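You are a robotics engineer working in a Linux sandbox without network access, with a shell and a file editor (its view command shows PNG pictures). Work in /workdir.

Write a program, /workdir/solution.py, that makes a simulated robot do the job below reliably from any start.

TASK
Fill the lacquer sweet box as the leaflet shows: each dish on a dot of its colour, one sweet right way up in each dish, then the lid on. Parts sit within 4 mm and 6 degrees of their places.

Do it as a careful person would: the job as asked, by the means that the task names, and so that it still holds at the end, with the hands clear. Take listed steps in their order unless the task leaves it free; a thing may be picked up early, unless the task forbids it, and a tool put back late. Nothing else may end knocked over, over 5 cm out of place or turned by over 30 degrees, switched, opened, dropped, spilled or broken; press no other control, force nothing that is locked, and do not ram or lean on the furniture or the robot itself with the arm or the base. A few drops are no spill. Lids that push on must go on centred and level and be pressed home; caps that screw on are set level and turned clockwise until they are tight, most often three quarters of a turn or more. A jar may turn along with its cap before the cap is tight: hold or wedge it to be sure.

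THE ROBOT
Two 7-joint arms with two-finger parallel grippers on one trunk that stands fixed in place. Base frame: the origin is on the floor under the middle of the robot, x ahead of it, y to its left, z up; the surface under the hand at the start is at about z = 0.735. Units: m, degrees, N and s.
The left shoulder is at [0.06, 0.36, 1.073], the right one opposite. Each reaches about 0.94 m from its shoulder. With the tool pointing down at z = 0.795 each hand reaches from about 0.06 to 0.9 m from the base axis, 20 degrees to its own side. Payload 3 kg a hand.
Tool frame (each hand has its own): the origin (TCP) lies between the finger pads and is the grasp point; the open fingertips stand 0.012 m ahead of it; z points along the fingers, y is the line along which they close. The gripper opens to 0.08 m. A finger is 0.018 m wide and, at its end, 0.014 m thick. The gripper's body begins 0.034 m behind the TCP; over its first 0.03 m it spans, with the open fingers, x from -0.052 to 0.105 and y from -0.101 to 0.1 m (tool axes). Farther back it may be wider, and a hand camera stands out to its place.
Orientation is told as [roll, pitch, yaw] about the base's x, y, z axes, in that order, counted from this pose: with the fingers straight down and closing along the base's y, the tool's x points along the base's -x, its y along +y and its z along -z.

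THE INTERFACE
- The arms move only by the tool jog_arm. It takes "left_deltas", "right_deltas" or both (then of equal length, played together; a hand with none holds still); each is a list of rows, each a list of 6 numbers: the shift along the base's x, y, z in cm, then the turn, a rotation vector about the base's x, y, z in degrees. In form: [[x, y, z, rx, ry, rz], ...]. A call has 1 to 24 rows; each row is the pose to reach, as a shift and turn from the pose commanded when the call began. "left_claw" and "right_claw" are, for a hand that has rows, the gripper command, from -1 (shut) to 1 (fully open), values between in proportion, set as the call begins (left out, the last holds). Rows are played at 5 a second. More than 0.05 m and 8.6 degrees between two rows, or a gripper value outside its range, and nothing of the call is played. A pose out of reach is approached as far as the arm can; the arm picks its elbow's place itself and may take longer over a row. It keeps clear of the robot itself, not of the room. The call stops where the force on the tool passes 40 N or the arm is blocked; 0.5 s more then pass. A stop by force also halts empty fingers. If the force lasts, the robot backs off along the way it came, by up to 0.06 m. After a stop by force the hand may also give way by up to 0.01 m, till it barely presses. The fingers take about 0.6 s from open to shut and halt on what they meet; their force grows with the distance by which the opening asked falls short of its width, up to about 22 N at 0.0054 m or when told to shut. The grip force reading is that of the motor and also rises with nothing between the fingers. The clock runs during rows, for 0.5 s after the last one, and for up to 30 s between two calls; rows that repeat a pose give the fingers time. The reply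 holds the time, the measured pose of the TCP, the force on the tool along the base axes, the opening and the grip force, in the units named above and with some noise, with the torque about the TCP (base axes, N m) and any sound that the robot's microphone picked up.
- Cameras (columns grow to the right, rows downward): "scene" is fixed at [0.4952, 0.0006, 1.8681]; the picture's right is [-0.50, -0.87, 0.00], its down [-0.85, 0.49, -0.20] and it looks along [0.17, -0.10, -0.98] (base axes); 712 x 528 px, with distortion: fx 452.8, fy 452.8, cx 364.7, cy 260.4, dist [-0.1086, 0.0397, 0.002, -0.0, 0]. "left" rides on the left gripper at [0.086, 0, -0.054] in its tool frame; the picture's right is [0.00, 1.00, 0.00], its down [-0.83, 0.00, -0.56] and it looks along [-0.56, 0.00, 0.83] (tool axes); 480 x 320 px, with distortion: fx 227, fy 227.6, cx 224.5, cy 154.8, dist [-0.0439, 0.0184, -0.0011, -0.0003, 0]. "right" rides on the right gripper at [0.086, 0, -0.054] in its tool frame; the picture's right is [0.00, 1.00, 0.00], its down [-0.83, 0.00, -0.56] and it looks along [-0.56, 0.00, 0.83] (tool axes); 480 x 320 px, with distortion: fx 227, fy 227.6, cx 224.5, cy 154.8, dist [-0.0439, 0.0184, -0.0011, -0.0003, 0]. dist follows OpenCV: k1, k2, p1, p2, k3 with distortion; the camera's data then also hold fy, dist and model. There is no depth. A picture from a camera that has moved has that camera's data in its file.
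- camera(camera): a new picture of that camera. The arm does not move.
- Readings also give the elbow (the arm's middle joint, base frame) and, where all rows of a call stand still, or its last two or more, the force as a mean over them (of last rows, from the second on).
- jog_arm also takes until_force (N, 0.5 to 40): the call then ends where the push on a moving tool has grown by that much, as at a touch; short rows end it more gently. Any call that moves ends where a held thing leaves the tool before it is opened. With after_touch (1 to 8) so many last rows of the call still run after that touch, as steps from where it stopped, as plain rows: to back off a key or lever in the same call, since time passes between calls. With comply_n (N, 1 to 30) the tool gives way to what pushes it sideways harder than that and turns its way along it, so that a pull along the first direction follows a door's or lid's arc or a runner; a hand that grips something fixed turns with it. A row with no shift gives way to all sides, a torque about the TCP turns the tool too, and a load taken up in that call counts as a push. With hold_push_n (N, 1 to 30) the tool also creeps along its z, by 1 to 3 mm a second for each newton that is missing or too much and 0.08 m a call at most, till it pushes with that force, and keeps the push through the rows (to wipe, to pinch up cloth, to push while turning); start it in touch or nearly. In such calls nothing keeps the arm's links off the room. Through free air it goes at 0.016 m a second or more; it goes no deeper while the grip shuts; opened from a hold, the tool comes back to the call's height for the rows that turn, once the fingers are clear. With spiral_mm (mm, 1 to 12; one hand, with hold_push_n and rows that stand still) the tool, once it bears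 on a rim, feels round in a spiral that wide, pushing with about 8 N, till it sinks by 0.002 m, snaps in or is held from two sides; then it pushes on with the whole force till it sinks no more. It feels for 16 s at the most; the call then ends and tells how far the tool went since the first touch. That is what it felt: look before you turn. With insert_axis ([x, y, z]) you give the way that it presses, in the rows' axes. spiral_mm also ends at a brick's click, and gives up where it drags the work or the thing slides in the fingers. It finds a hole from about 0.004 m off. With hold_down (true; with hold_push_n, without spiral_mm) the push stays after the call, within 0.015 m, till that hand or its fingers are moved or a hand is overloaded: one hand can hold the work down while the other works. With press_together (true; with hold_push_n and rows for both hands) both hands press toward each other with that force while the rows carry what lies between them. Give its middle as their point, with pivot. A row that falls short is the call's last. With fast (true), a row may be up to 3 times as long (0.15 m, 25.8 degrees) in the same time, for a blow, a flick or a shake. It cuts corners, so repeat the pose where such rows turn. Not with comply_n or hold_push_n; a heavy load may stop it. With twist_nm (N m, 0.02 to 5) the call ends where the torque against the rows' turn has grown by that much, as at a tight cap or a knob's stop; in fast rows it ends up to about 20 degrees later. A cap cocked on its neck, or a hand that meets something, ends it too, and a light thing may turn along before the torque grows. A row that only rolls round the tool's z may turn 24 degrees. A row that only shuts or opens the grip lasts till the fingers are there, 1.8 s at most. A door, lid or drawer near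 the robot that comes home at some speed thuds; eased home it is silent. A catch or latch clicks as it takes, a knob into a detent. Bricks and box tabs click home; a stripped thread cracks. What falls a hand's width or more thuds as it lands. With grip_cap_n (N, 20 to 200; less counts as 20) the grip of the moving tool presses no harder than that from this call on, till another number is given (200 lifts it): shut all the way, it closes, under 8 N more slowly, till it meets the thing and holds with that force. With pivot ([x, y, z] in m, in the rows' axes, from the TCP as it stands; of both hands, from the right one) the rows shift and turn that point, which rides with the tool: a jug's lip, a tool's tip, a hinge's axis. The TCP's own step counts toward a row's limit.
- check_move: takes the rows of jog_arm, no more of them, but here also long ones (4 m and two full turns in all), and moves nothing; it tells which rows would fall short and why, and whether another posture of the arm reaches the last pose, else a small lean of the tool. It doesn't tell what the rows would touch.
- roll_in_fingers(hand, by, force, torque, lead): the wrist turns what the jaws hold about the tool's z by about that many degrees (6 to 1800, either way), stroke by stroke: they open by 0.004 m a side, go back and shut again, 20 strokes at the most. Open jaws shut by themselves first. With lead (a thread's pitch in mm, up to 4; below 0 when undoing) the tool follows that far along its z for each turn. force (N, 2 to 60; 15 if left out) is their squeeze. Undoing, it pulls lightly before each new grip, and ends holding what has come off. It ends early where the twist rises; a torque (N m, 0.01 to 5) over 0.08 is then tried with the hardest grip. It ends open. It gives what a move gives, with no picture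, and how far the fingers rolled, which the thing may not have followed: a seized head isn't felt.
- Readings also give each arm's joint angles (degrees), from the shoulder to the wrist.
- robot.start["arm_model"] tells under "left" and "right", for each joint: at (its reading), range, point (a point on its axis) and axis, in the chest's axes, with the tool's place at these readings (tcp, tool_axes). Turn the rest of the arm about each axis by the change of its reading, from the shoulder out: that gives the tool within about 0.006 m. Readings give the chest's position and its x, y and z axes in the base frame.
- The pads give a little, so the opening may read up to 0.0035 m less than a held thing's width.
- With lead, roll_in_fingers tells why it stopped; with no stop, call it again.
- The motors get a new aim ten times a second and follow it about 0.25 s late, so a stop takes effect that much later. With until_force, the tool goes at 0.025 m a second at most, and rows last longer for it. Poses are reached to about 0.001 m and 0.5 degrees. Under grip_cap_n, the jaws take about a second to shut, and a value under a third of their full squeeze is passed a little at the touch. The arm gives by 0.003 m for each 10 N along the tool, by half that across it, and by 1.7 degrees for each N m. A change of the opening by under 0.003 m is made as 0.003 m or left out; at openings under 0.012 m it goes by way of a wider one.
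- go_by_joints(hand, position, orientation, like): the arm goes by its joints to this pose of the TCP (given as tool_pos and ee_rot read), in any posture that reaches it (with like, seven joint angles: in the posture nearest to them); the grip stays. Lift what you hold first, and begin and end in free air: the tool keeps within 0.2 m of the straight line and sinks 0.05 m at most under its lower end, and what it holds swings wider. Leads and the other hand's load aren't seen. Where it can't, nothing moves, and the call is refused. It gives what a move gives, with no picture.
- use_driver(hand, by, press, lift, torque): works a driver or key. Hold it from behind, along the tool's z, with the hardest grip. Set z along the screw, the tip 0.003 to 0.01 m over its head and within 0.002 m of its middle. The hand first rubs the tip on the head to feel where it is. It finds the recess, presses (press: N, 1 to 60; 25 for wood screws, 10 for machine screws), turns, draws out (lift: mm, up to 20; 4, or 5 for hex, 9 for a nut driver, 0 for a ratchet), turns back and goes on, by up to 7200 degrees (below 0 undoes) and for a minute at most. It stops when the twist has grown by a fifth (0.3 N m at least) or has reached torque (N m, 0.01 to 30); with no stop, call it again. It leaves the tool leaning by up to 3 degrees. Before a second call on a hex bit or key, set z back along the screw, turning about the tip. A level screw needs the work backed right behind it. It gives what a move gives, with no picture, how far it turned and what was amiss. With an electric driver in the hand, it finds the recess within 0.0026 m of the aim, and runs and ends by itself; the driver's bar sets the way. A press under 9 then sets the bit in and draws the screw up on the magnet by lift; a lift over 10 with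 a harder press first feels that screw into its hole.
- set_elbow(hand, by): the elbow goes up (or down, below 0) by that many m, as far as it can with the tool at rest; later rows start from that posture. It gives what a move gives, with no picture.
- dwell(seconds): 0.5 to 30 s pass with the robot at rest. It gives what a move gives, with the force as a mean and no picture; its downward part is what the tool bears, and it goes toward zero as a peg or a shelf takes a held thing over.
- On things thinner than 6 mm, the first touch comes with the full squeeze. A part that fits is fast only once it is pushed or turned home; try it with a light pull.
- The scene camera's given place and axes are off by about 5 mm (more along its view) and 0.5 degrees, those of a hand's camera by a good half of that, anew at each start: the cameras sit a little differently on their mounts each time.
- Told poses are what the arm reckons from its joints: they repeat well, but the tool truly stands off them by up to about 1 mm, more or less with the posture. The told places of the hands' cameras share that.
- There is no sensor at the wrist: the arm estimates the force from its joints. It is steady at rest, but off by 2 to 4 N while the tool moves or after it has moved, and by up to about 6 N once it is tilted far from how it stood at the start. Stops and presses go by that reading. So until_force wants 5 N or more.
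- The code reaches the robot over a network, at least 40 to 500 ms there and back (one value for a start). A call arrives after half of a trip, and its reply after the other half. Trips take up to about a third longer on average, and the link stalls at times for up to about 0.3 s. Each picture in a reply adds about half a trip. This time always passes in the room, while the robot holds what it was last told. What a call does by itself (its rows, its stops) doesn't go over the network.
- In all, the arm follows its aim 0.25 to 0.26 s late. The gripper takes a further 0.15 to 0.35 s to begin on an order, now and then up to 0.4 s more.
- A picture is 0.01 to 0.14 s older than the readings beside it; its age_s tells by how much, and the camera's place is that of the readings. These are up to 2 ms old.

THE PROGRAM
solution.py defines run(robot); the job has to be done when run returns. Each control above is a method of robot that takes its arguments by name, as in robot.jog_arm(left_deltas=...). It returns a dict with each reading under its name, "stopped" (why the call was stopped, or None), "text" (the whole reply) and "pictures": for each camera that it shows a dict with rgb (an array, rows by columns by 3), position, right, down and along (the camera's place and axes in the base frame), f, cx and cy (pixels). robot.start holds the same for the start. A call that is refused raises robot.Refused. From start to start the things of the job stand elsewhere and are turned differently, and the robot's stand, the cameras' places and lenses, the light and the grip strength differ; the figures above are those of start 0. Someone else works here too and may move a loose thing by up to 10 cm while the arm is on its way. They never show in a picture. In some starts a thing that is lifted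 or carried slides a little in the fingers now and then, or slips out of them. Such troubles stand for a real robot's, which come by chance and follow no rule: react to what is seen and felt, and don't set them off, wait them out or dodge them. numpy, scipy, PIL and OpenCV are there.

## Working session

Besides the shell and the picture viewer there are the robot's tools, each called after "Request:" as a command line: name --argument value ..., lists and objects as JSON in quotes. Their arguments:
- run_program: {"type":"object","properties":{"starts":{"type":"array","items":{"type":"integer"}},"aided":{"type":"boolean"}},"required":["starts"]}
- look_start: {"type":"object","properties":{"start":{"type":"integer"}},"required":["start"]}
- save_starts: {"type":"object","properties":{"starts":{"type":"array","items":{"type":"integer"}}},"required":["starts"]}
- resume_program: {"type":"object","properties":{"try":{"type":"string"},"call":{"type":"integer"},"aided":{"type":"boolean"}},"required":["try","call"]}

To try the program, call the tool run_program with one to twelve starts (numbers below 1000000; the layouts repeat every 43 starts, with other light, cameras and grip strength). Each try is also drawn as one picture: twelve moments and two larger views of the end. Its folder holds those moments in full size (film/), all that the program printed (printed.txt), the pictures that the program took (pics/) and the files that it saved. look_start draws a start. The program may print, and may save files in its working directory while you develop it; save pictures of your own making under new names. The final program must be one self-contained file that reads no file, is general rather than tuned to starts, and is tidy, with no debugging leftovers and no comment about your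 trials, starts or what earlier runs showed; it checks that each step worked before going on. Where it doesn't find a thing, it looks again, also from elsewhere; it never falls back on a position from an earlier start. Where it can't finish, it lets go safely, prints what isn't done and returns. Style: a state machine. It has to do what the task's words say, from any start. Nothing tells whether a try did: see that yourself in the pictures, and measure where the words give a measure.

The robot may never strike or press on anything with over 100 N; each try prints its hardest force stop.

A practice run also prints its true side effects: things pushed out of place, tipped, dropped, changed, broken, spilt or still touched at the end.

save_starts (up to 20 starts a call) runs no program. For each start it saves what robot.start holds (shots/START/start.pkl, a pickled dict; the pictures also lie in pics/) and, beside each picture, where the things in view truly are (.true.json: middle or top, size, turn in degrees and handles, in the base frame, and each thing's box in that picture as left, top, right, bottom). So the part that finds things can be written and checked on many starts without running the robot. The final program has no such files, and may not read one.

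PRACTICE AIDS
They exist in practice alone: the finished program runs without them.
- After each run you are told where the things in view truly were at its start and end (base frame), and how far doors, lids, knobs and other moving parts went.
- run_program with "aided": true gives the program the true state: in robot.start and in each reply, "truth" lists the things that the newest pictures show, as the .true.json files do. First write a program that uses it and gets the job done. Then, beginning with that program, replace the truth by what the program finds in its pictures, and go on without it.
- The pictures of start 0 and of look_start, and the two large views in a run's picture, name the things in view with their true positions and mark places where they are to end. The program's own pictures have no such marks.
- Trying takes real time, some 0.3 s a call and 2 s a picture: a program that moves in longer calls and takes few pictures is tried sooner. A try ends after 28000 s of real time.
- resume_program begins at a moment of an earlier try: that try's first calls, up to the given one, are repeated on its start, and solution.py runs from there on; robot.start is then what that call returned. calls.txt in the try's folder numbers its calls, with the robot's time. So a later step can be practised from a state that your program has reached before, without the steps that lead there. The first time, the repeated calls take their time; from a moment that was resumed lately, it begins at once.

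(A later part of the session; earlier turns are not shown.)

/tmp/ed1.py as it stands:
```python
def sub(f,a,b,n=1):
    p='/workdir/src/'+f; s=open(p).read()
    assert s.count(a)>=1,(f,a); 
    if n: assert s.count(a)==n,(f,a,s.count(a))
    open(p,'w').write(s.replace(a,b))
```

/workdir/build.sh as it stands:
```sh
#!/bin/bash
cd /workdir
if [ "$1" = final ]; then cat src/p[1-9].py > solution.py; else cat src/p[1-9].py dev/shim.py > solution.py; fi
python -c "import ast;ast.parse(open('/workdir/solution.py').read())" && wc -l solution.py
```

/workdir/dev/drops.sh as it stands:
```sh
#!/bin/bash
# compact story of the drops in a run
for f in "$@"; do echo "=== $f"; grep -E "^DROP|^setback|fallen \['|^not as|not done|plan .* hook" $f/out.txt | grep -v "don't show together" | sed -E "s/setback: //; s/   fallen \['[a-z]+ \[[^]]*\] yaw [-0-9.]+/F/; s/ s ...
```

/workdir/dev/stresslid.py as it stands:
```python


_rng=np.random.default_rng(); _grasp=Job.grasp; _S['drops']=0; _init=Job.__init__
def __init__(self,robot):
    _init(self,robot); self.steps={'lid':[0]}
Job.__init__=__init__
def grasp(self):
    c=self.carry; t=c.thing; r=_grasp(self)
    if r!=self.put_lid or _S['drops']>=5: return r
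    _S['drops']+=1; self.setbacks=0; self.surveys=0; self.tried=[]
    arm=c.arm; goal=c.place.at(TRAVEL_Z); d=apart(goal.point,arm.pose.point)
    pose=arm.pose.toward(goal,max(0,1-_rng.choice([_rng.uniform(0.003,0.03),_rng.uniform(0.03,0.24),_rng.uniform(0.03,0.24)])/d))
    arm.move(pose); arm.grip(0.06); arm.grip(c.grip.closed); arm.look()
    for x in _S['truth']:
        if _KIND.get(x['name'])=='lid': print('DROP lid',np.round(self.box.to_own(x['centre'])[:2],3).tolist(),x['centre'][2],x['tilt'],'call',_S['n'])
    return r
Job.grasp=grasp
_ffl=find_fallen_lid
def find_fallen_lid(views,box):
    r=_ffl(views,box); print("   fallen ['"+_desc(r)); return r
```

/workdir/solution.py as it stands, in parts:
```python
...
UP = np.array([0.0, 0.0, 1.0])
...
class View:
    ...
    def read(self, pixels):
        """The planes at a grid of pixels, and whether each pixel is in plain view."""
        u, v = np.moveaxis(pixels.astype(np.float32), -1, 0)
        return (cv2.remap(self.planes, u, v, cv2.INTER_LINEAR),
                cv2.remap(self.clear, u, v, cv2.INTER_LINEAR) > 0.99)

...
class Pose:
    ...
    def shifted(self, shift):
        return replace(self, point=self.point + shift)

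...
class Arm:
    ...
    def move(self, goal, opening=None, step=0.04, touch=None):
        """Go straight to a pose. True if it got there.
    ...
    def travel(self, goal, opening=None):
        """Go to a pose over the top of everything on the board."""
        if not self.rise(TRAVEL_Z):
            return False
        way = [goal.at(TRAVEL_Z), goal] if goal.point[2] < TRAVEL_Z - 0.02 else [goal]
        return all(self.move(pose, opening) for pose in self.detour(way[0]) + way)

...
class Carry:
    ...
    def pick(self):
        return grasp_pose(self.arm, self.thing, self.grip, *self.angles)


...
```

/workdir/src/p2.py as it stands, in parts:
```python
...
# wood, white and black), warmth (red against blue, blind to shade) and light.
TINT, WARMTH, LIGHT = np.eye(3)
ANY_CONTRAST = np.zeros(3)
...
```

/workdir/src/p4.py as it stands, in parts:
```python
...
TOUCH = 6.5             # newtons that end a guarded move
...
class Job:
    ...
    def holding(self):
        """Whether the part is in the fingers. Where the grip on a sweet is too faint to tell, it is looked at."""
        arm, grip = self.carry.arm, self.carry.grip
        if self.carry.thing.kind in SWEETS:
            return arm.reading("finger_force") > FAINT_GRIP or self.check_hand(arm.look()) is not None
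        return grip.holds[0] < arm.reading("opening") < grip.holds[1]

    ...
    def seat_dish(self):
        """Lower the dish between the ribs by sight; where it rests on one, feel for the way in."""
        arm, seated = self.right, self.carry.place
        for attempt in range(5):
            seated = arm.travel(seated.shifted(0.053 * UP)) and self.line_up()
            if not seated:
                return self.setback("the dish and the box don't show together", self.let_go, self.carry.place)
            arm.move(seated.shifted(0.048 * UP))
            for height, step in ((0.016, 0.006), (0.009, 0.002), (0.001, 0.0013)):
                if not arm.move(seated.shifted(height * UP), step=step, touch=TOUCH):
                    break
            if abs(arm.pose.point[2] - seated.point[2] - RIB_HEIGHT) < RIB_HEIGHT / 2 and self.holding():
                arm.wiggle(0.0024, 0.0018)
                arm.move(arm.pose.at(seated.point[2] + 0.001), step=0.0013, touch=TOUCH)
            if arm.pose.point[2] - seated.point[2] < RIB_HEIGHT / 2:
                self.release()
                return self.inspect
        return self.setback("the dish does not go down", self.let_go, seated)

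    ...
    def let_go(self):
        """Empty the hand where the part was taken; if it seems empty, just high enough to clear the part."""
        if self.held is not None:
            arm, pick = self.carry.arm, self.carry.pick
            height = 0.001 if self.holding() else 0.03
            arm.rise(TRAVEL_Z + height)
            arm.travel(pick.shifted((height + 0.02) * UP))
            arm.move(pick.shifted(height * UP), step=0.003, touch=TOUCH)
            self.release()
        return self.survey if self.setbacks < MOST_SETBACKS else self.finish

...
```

```bash
cd /workdir; cat > /tmp/e.py <<'EOF'
exec(open('/tmp/ed1.py').read())
sub('p4.py','''            arm.travel(pick.shifted((height + 0.02) * UP))
            arm.move(pick.shifted(height * UP), step=0.003, touch=TOUCH)
''','''            if arm.travel(pick.shifted((height + 0.02) * UP)) or self.holding():
                arm.move(pick.shifted(height * UP), step=0.003, touch=TOUCH)
''')
EOF
python /tmp/e.py; ./build.sh; cat dev/stresslid.py >> solution.py
```

```text
1769 solution.py
```

Request:
run_program --starts '[1,12,22,41]' --aided true

```text
start 1: the program ran to its end; ended at 789 s after 390 calls; force stops 0; side effects: none; picture: runs/043_start1/film.png
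truly, at the start (base frame, m): pink fan dish middle [0.756, 0.242, 0.761], turned -90.0 degrees; mooncake middle [0.522, -0.324, 0.759], turned -90.0 degrees; green fan dish middle [0.756, 0.054, 0.761], turned -12.0 degrees; white pastry middle [0.456, -0.273, 0.754], turned 85.0 degrees; pink fan dish middle [0.651, 0.1, 0.761], turned -90.0 degrees; mooncake middle [0.531, -0.591, 0.755], turned -178.0 degrees; green fan dish middle [0.651, 0.242, 0.761], turned -90.0 degrees; white pastry middle [0.483, -0.108, 0.759], turned 132.0 degrees; pink fan dish middle [0.552, 0.3, 0.761], turned -114.0 degrees; mooncake middle [0.459, -0.183, 0.755], turned 113.0 degrees; green fan dish middle [0.553, 0.121, 0.761], turned -87.0 degrees; white pastry middle [0.451, -0.442, 0.753], turned -104.0 degrees; yellow six-sided dish middle [0.518, -0.025, 0.761], turned -90.0 degrees; dried persimmon middle [0.522, -0.251, 0.757], turned -90.0 degrees; lacquer lid middle [0.692, -0.435, 0.768], turned -90.0 degrees; sweet box board middle [0.64, -0.13, 0.741], turned -90.0 degrees
truly, at the end (base frame, m): pink fan dish middle [0.756, 0.242, 0.761], turned -90.0 degrees; mooncake middle [0.522, -0.324, 0.759], turned -90.0 degrees; green fan dish middle [0.756, 0.054, 0.761], turned -12.0 degrees; white pastry middle [0.456, -0.273, 0.754], turned 85.0 degrees; pink fan dish middle [0.651, 0.1, 0.761], turned -90.0 degrees; mooncake middle [0.531, -0.591, 0.755], turned -177.0 degrees; green fan dish middle [0.651, 0.242, 0.761], turned -90.0 degrees; white pastry middle [0.483, -0.108, 0.759], turned 132.0 degrees; pink fan dish middle [0.552, 0.3, 0.761], turned -114.0 degrees; mooncake middle [0.459, -0.183, 0.755], turned 113.0 degrees; green fan dish middle [0.553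, 0.121, 0.761], turned -87.0 degrees; white pastry middle [0.451, -0.442, 0.753], turned -104.0 degrees; yellow six-sided dish middle [0.518, -0.025, 0.761], turned -90.0 degrees; dried persimmon middle [0.522, -0.251, 0.757], turned -90.0 degrees; lacquer lid middle [0.697, -0.129, 0.803], turned -90.0 degrees; nine-dot tile middle [0.398, 0.56, 0.74], turned 0.0 degrees
calls 390 clock 788.4 cpu 107 10 []

start 12: the program ran to its end; ended at 616 s after 330 calls; force stops 0; side effects: none; picture: runs/043_start12/film.png
truly, at the start (base frame, m): pink fan dish middle [0.856, 0.242, 0.761], turned -90.0 degrees; mooncake middle [0.6, -0.299, 0.759], turned -1.0 degrees; green fan dish middle [0.856, 0.1, 0.761], turned -90.0 degrees; white pastry middle [0.559, 0.148, 0.755], turned 112.0 degrees; pink fan dish middle [0.751, 0.1, 0.761], turned -90.0 degrees; mooncake middle [0.58, -0.593, 0.754], turned 35.0 degrees; green fan dish middle [0.751, 0.242, 0.761], turned -90.0 degrees; white pastry middle [0.552, -0.392, 0.753], turned 94.0 degrees; pink fan dish middle [0.629, 0.278, 0.761], turned 157.0 degrees; mooncake middle [0.631, -0.141, 0.759], turned 145.0 degrees; green fan dish middle [0.646, 0.1, 0.761], turned -90.0 degrees; white pastry middle [0.622, -0.47, 0.759], turned -90.0 degrees; yellow six-sided dish middle [0.618, -0.025, 0.761], turned -90.0 degrees; dried persimmon middle [0.553, -0.186, 0.751], turned 178.0 degrees; lacquer lid middle [0.792, -0.435, 0.768], turned -90.0 degrees; sweet box board middle [0.74, -0.13, 0.741], turned -90.0 degrees
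truly, at the end (base frame, m): pink fan dish middle [0.856, 0.242, 0.761], turned -90.0 degrees; mooncake middle [0.6, -0.299, 0.759], turned -1.0 degrees; green fan dish middle [0.856, 0.1, 0.761], turned -90.0 degrees; white pastry middle [0.559, 0.148, 0.755], turned 112.0 degrees; pink fan dish middle [0.751, 0.1, 0.761], turned -90.0 degrees; mooncake middle [0.58, -0.593, 0.754], turned 35.0 degrees; green fan dish middle [0.751, 0.242, 0.761], turned -90.0 degrees; white pastry middle [0.552, -0.392, 0.753], turned 94.0 degrees; pink fan dish middle [0.629, 0.278, 0.761], turned 157.0 degrees; mooncake middle [0.631, -0.141, 0.759], turned 145.0 degrees; green fan dish middle [0.646, 0.1, 0.761], turned -90.0 degrees; white pastry middle [0.622, -0.47, 0.759], turned -90.0 degrees; yellow six-sided dish middle [0.618, -0.025, 0.761], turned -90.0 degrees; dried persimmon middle [0.553, -0.186, 0.751], turned 178.0 degrees; lacquer lid middle [0.798, -0.131, 0.803], turned -90.0 degrees; eight-dot tile middle [0.467, 0.56, 0.74], turned 0.0 degrees
calls 330 clock 616.3 cpu 103 8 []

start 22: the program ran to its end; ended at 351 s after 199 calls; force stops 0; side effects: none; picture: runs/043_start22/film.png
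truly, at the start (base frame, m): pink fan dish middle [0.756, 0.242, 0.761], turned -90.0 degrees; mooncake middle [0.545, -0.381, 0.759], turned -104.0 degrees; green fan dish middle [0.756, 0.1, 0.761], turned -90.0 degrees; white pastry middle [0.496, -0.13, 0.759], turned -165.0 degrees; pink fan dish middle [0.651, 0.1, 0.761], turned -90.0 degrees; mooncake middle [0.548, -0.463, 0.759], turned 92.0 degrees; green fan dish middle [0.665, 0.277, 0.761], turned -106.0 degrees; white pastry middle [0.46, -0.405, 0.755], turned 167.0 degrees; pink fan dish middle [0.522, 0.314, 0.761], turned 82.0 degrees; mooncake middle [0.453, -0.227, 0.754], turned 178.0 degrees; green fan dish middle [0.525, 0.131, 0.761], turned -96.0 degrees; white pastry middle [0.519, -0.631, 0.747], turned -50.0 degrees; yellow six-sided dish middle [0.518, -0.025, 0.761], turned -90.0 degrees; dried persimmon middle [0.522, -0.251, 0.757], turned -90.0 degrees; lacquer lid middle [0.692, -0.435, 0.768], turned -90.0 degrees; sweet box board middle [0.64, -0.13, 0.741], turned -90.0 degrees
truly, at the end (base frame, m): pink fan dish middle [0.756, 0.242, 0.761], turned -90.0 degrees; mooncake middle [0.545, -0.381, 0.759], turned -104.0 degrees; green fan dish middle [0.756, 0.1, 0.761], turned -90.0 degrees; white pastry middle [0.496, -0.13, 0.759], turned -165.0 degrees; pink fan dish middle [0.651, 0.1, 0.761], turned -90.0 degrees; mooncake middle [0.548, -0.463, 0.759], turned 92.0 degrees; green fan dish middle [0.665, 0.277, 0.761], turned -106.0 degrees; white pastry middle [0.46, -0.405, 0.755], turned 167.0 degrees; pink fan dish middle [0.522, 0.314, 0.761], turned 82.0 degrees; mooncake middle [0.453, -0.227, 0.754], turned 178.0 degrees; green fan dish middle [0.525, 0.131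, 0.761], turned -96.0 degrees; white pastry middle [0.519, -0.631, 0.747], turned -50.0 degrees; yellow six-sided dish middle [0.518, -0.025, 0.761], turned -90.0 degrees; dried persimmon middle [0.522, -0.251, 0.757], turned -90.0 degrees; lacquer lid middle [0.7, -0.261, 0.801], turned -89.0 degrees; nine-dot tile middle [0.398, 0.56, 0.74], turned 0.0 degrees
calls 199 clock 350.5 cpu 53 6 ['not done: 1 x lid']

start 41: the program ran to its end; ended at 579 s after 329 calls; force stops 0; side effects: none; picture: runs/043_start41/film.png
truly, at the start (base frame, m): pink fan dish middle [0.756, 0.292, 0.761], turned -90.0 degrees; mooncake middle [0.46, -0.262, 0.755], turned -173.0 degrees; green fan dish middle [0.756, 0.15, 0.761], turned -90.0 degrees; white pastry middle [0.458, 0.235, 0.754], turned 131.0 degrees; pink fan dish middle [0.651, 0.15, 0.761], turned -90.0 degrees; mooncake middle [0.563, -0.554, 0.747], turned -179.0 degrees; green fan dish middle [0.651, 0.292, 0.761], turned -90.0 degrees; white pastry middle [0.48, -0.367, 0.759], turned -57.0 degrees; pink fan dish middle [0.534, 0.36, 0.761], turned 17.0 degrees; mooncake middle [0.503, -0.112, 0.759], turned 0.0 degrees; green fan dish middle [0.546, 0.15, 0.761], turned -90.0 degrees; white pastry middle [0.488, -0.579, 0.747], turned 110.0 degrees; yellow six-sided dish middle [0.518, 0.025, 0.761], turned -90.0 degrees; dried persimmon middle [0.537, -0.224, 0.757], turned 171.0 degrees; lacquer lid middle [0.692, -0.385, 0.768], turned -90.0 degrees; sweet box board middle [0.64, -0.08, 0.741], turned -90.0 degrees
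truly, at the end (base frame, m): pink fan dish middle [0.756, 0.292, 0.761], turned -90.0 degrees; mooncake middle [0.46, -0.262, 0.755], turned -173.0 degrees; green fan dish middle [0.756, 0.15, 0.761], turned -90.0 degrees; white pastry middle [0.458, 0.235, 0.754], turned 131.0 degrees; pink fan dish middle [0.651, 0.15, 0.761], turned -90.0 degrees; mooncake middle [0.563, -0.554, 0.747], turned -179.0 degrees; green fan dish middle [0.651, 0.292, 0.761], turned -90.0 degrees; white pastry middle [0.48, -0.367, 0.759], turned -57.0 degrees; pink fan dish middle [0.534, 0.36, 0.761], turned 17.0 degrees; mooncake middle [0.503, -0.112, 0.759], turned 0.0 degrees; green fan dish middle [0.546, 0.15, 0.761], turned -90.0 degrees; white pastry middle [0.488, -0.579, 0.747], turned 110.0 degrees; yellow six-sided dish middle [0.518, 0.025, 0.761], turned -90.0 degrees; dried persimmon middle [0.537, -0.224, 0.757], turned 171.0 degrees; lacquer lid middle [0.698, -0.08, 0.803], turned -90.0 degrees; nine-dot tile middle [0.398, 0.61, 0.74], turned 0.0 degrees
calls 329 clock 579.2 cpu 101 8 []
```

```bash
cd /workdir; dev/drops.sh runs/043_start*; grep -vE "^[0-9]+ t=" runs/043_start22/out.txt | cut -c1-240 | tail -70
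```

```text
=== runs/043_start1
   fallen ['None; 
DROP lid [-0.001, -0.005] 0.811 4 call 43; the lid does not show in the hand; F tilt 3.1 m 0.67 z0.809] tilt 3; PICKED;    fallen ['None; 
DROP lid [-0.021, -0.2] 0.793 12 call 110; the lid does not show in the hand; F tilt 11.7 m 0.62 z0.793] tilt 12; PICKED;    fallen ['None; 
DROP lid [-0.007, -0.06] 0.81 7 call 179; the lid does not show in the hand; F tilt 3.3 m 0.68 z0.811] tilt 4; PICKED;    fallen ['None; 
DROP lid [-0.015, -0.133] 0.8 15 call 246; the lid does not show in the hand; F tilt 14.6 m 0.68 z0.8] tilt 15; PICKED;    fallen ['None; 
DROP lid [-0.001, -0.013] 0.81 4 call 315; the lid does not show in the hand; F tilt 3.1 m 0.61 z0.809] tilt 3; PICKED;    fallen ['None; 
=== runs/043_start12
   fallen ['None; 
DROP lid [-0.004, -0.146] 0.797 13 call 43; the lid does not show in the hand; F tilt 13.4 m 0.57 z0.797] tilt 13; PICKED;    fallen ['None; 
DROP lid [-0.03, -0.237] 0.768 0 call 111; the lid does not show in the hand;    fallen ['None; 
DROP lid [-0.024, -0.18] 0.793 12 call 148; the lid does not show in the hand; F tilt 12.3 m 0.56 z0.793] tilt 12; PICKED;    fallen ['None; 
DROP lid [-0.03, -0.128] 0.799 16 call 216; the lid does not show in the hand; F tilt 15.6 m 0.57 z0.799] tilt 16; PICKED;    fallen ['None; 
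DROP lid [-0.005, -0.028] 0.813 6 call 284; the lid does not show in the hand;    fallen ['None; 
=== runs/043_start22
   fallen ['None; 
DROP lid [-0.001, -0.008] 0.811 4 call 43; the lid does not show in the hand;    fallen ['None; 
DROP lid [-0.005, -0.202] 0.794 12 call 80; the lid does not show in the hand;    fallen ['None; 
DROP lid [0.003, -0.13] 0.801 15 call 118; the lid does not show in the hand; F tilt 15.1 m 0.67 z0.801] tilt 15; no lid can be taken; F tilt 15.3 m 0.66 z0.801] tilt 15; no lid can be taken; F tilt 15.1 m 0.66 z0.801] tilt 15; no lid can be taken; F tilt 15.0 m 0.69 z0.801] tilt 15; not done: 1 x lid; 
=== runs/043_start41
   fallen ['None; 
DROP lid [-0.006, -0.2] 0.794 12 call 43; the lid does not show in the hand; F tilt 12.0 m 0.52 z0.794] tilt 12; PICKED;    fallen ['None; 
DROP lid [-0.013, -0.085] 0.808 9 call 111; the lid does not show in the hand; F tilt 4.1 m 0.49 z0.812] tilt 4; PICKED;    fallen ['None; 
DROP lid [-0.023, -0.181] 0.794 12 call 178; the lid does not show in the hand; F tilt 12.5 m 0.51 z0.794] tilt 12; PICKED;    fallen ['None; 
DROP lid [-0.003, -0.017] 0.811 5 call 247; the lid does not show in the hand;    fallen ['None; 
DROP lid [-0.006, -0.041] 0.812 7 call 284; the lid does not show in the hand;    fallen ['None; 
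   plan right knob lid [0.702, -0.3789, 0.763] yaw 0.4 tilt 0.0 m 0.54 sh 0.88 | true [0.702, -0.379, 0.768] yaw -89.0 tilt 0 err [0.0, 0.1, -13.0] -> slot 0 [0.697, -0.131, 0.798] pick [60.0, -0.0, 0.0] place [60.0, -0.0, 0.0] cost 0 cpu 0
== approach (call 105)
108 camera right
   sight lid [0.7015, -0.3792, 0.763] yaw 1.1 tilt 0.0 m 0.88 sh 0.75 | true [0.702, -0.379, 0.768] yaw -89.0 tilt 0 err [-0.5, -0.2, -13.0]
110 camera right
   sight lid [0.7015, -0.379, 0.763] yaw 1.0 tilt 0.0 m 0.78 sh 0.61 | true [0.702, -0.379, 0.768] yaw -89.0 tilt 0 err [-0.5, -0.0, -13.0]
== grasp (call 110)
118 camera right
DROP lid [0.003, -0.13] 0.801 15 call 118
== put_lid (call 118)
120 camera right
setback: the lid does not show in the hand
== let_go (call 120)
== survey (call 125)
127 camera right
129 camera right
131 camera right
133 camera right
135 camera right
137 camera right
139 camera right
141 camera right
143 camera right
   fallen ['lid [0.6994, -0.2596, 0.7957] yaw 1.4 tilt 15.1 m 0.67 sh 0.35 | true [0.7, -0.261, 0.801] yaw -89.0 tilt 15 err [-0.9, 3.5, -13.0]
   leads []
== choose (call 143)
setback: no lid part can be taken
== survey (call 143)
145 camera right
147 camera right
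149 camera right
151 camera right
153 camera right
155 camera right
157 camera right
159 camera right
161 camera right
   fallen ['lid [0.6992, -0.2598, 0.7959] yaw 1.4 tilt 15.3 m 0.66 sh 0.31 | true [0.7, -0.261, 0.801] yaw -89.0 tilt 15 err [-1.1, 3.3, -12.8]
   leads []
== choose (call 161)
setback: no lid part can be taken
== survey (call 161)
163 camera right
165 camera right
167 camera right
169 camera right
171 camera right
173 camera right
175 camera right
177 camera right
179 camera right
   fallen ['lid [0.6992, -0.2596, 0.7958] yaw 1.3 tilt 15.1 m 0.66 sh 0.37 | true [0.7, -0.261, 0.801] yaw -89.0 tilt 15 err [-1.2, 3.4, -12.9]
   leads []
== choose (call 179)
setback: no lid part can be taken
== survey (call 179)
181 camera right
183 camera right
185 camera right
187 camera right
189 camera right
191 camera right
193 camera right
195 camera right
197 camera right
   fallen ['lid [0.6992, -0.2595, 0.7956] yaw 1.4 tilt 15.0 m 0.69 sh 0.41 | true [0.7, -0.261, 0.801] yaw -89.0 tilt 15 err [-1.1, 3.5, -13.1]
   leads []
== choose (call 197)
== finish (call 197)
not done: 1 x lid
```

```bash
cd /workdir; ./build.sh final; awk 'length>120{print FILENAME": "FNR": "length}' solution.py; python - <<'EOF'
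import ast,re,collections
s=open('/workdir/solution.py').read(); t=ast.parse(s)
defs=set()
for n in ast.walk(t):
    if isinstance(n,(ast.FunctionDef,ast.ClassDef)): defs.add(n.name)
for n in t.body:
    if isinstance(n,ast.Assign):
        for x in n.targets:
            for y in ast.walk(x):
                if isinstance(y,ast.Name): defs.add(y.id)
    if isinstance(n,(ast.Import,ast.ImportFrom)):
        for a in n.names: defs.add(a.asname or a.name)
for d in sorted(defs):
    if len(re.findall(r'\b'+d+r'\b',s))<2: print('unused',d)
# unused locals / args
for f in ast.walk(t):
    if isinstance(f,ast.FunctionDef):
        st={n.id for n in ast.walk(f) if isinstance(n,ast.Name) and isinstance(n.ctx,ast.Store)}|{a.arg for a in f.args.args}
        ld={n.id for n in ast.walk(f) if isinstance(n,ast.Name) and isinstance(n.ctx,ast.Load)}
        u=st-ld-{'_','self'}
        if u: print(f.name,u)
# attributes set but not read
st={n.attr for n in ast.walk(t) if isinstance(n,ast.Attribute) and isinstance(n.ctx,ast.Store)}
ld={n.attr for n in ast.walk(t) if isinstance(n,ast.Attribute) and isinstance(n.ctx,ast.Load)}
print(st-ld)
EOF
grep -nE "open\(|pickle|truth|start [0-9]|trial|debug" solution.py
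```

```text
1688 solution.py
unused LIGHT
seat_dish {'attempt'}
set()
```

```bash
cd /workdir; cat > /tmp/e.py <<'EOF'
exec(open('/tmp/ed1.py').read())
sub('p2.py','TINT, WARMTH, LIGHT = np.eye(3)','TINT, WARMTH = np.eye(3)[:2]')
sub('p4.py','for attempt in range(5):','for _ in range(5):')
EOF
python /tmp/e.py; ./build.sh final; rm -rf /tmp/src_bak_044; cp -r src /tmp/src_bak_044
```

```text
1688 solution.py
```

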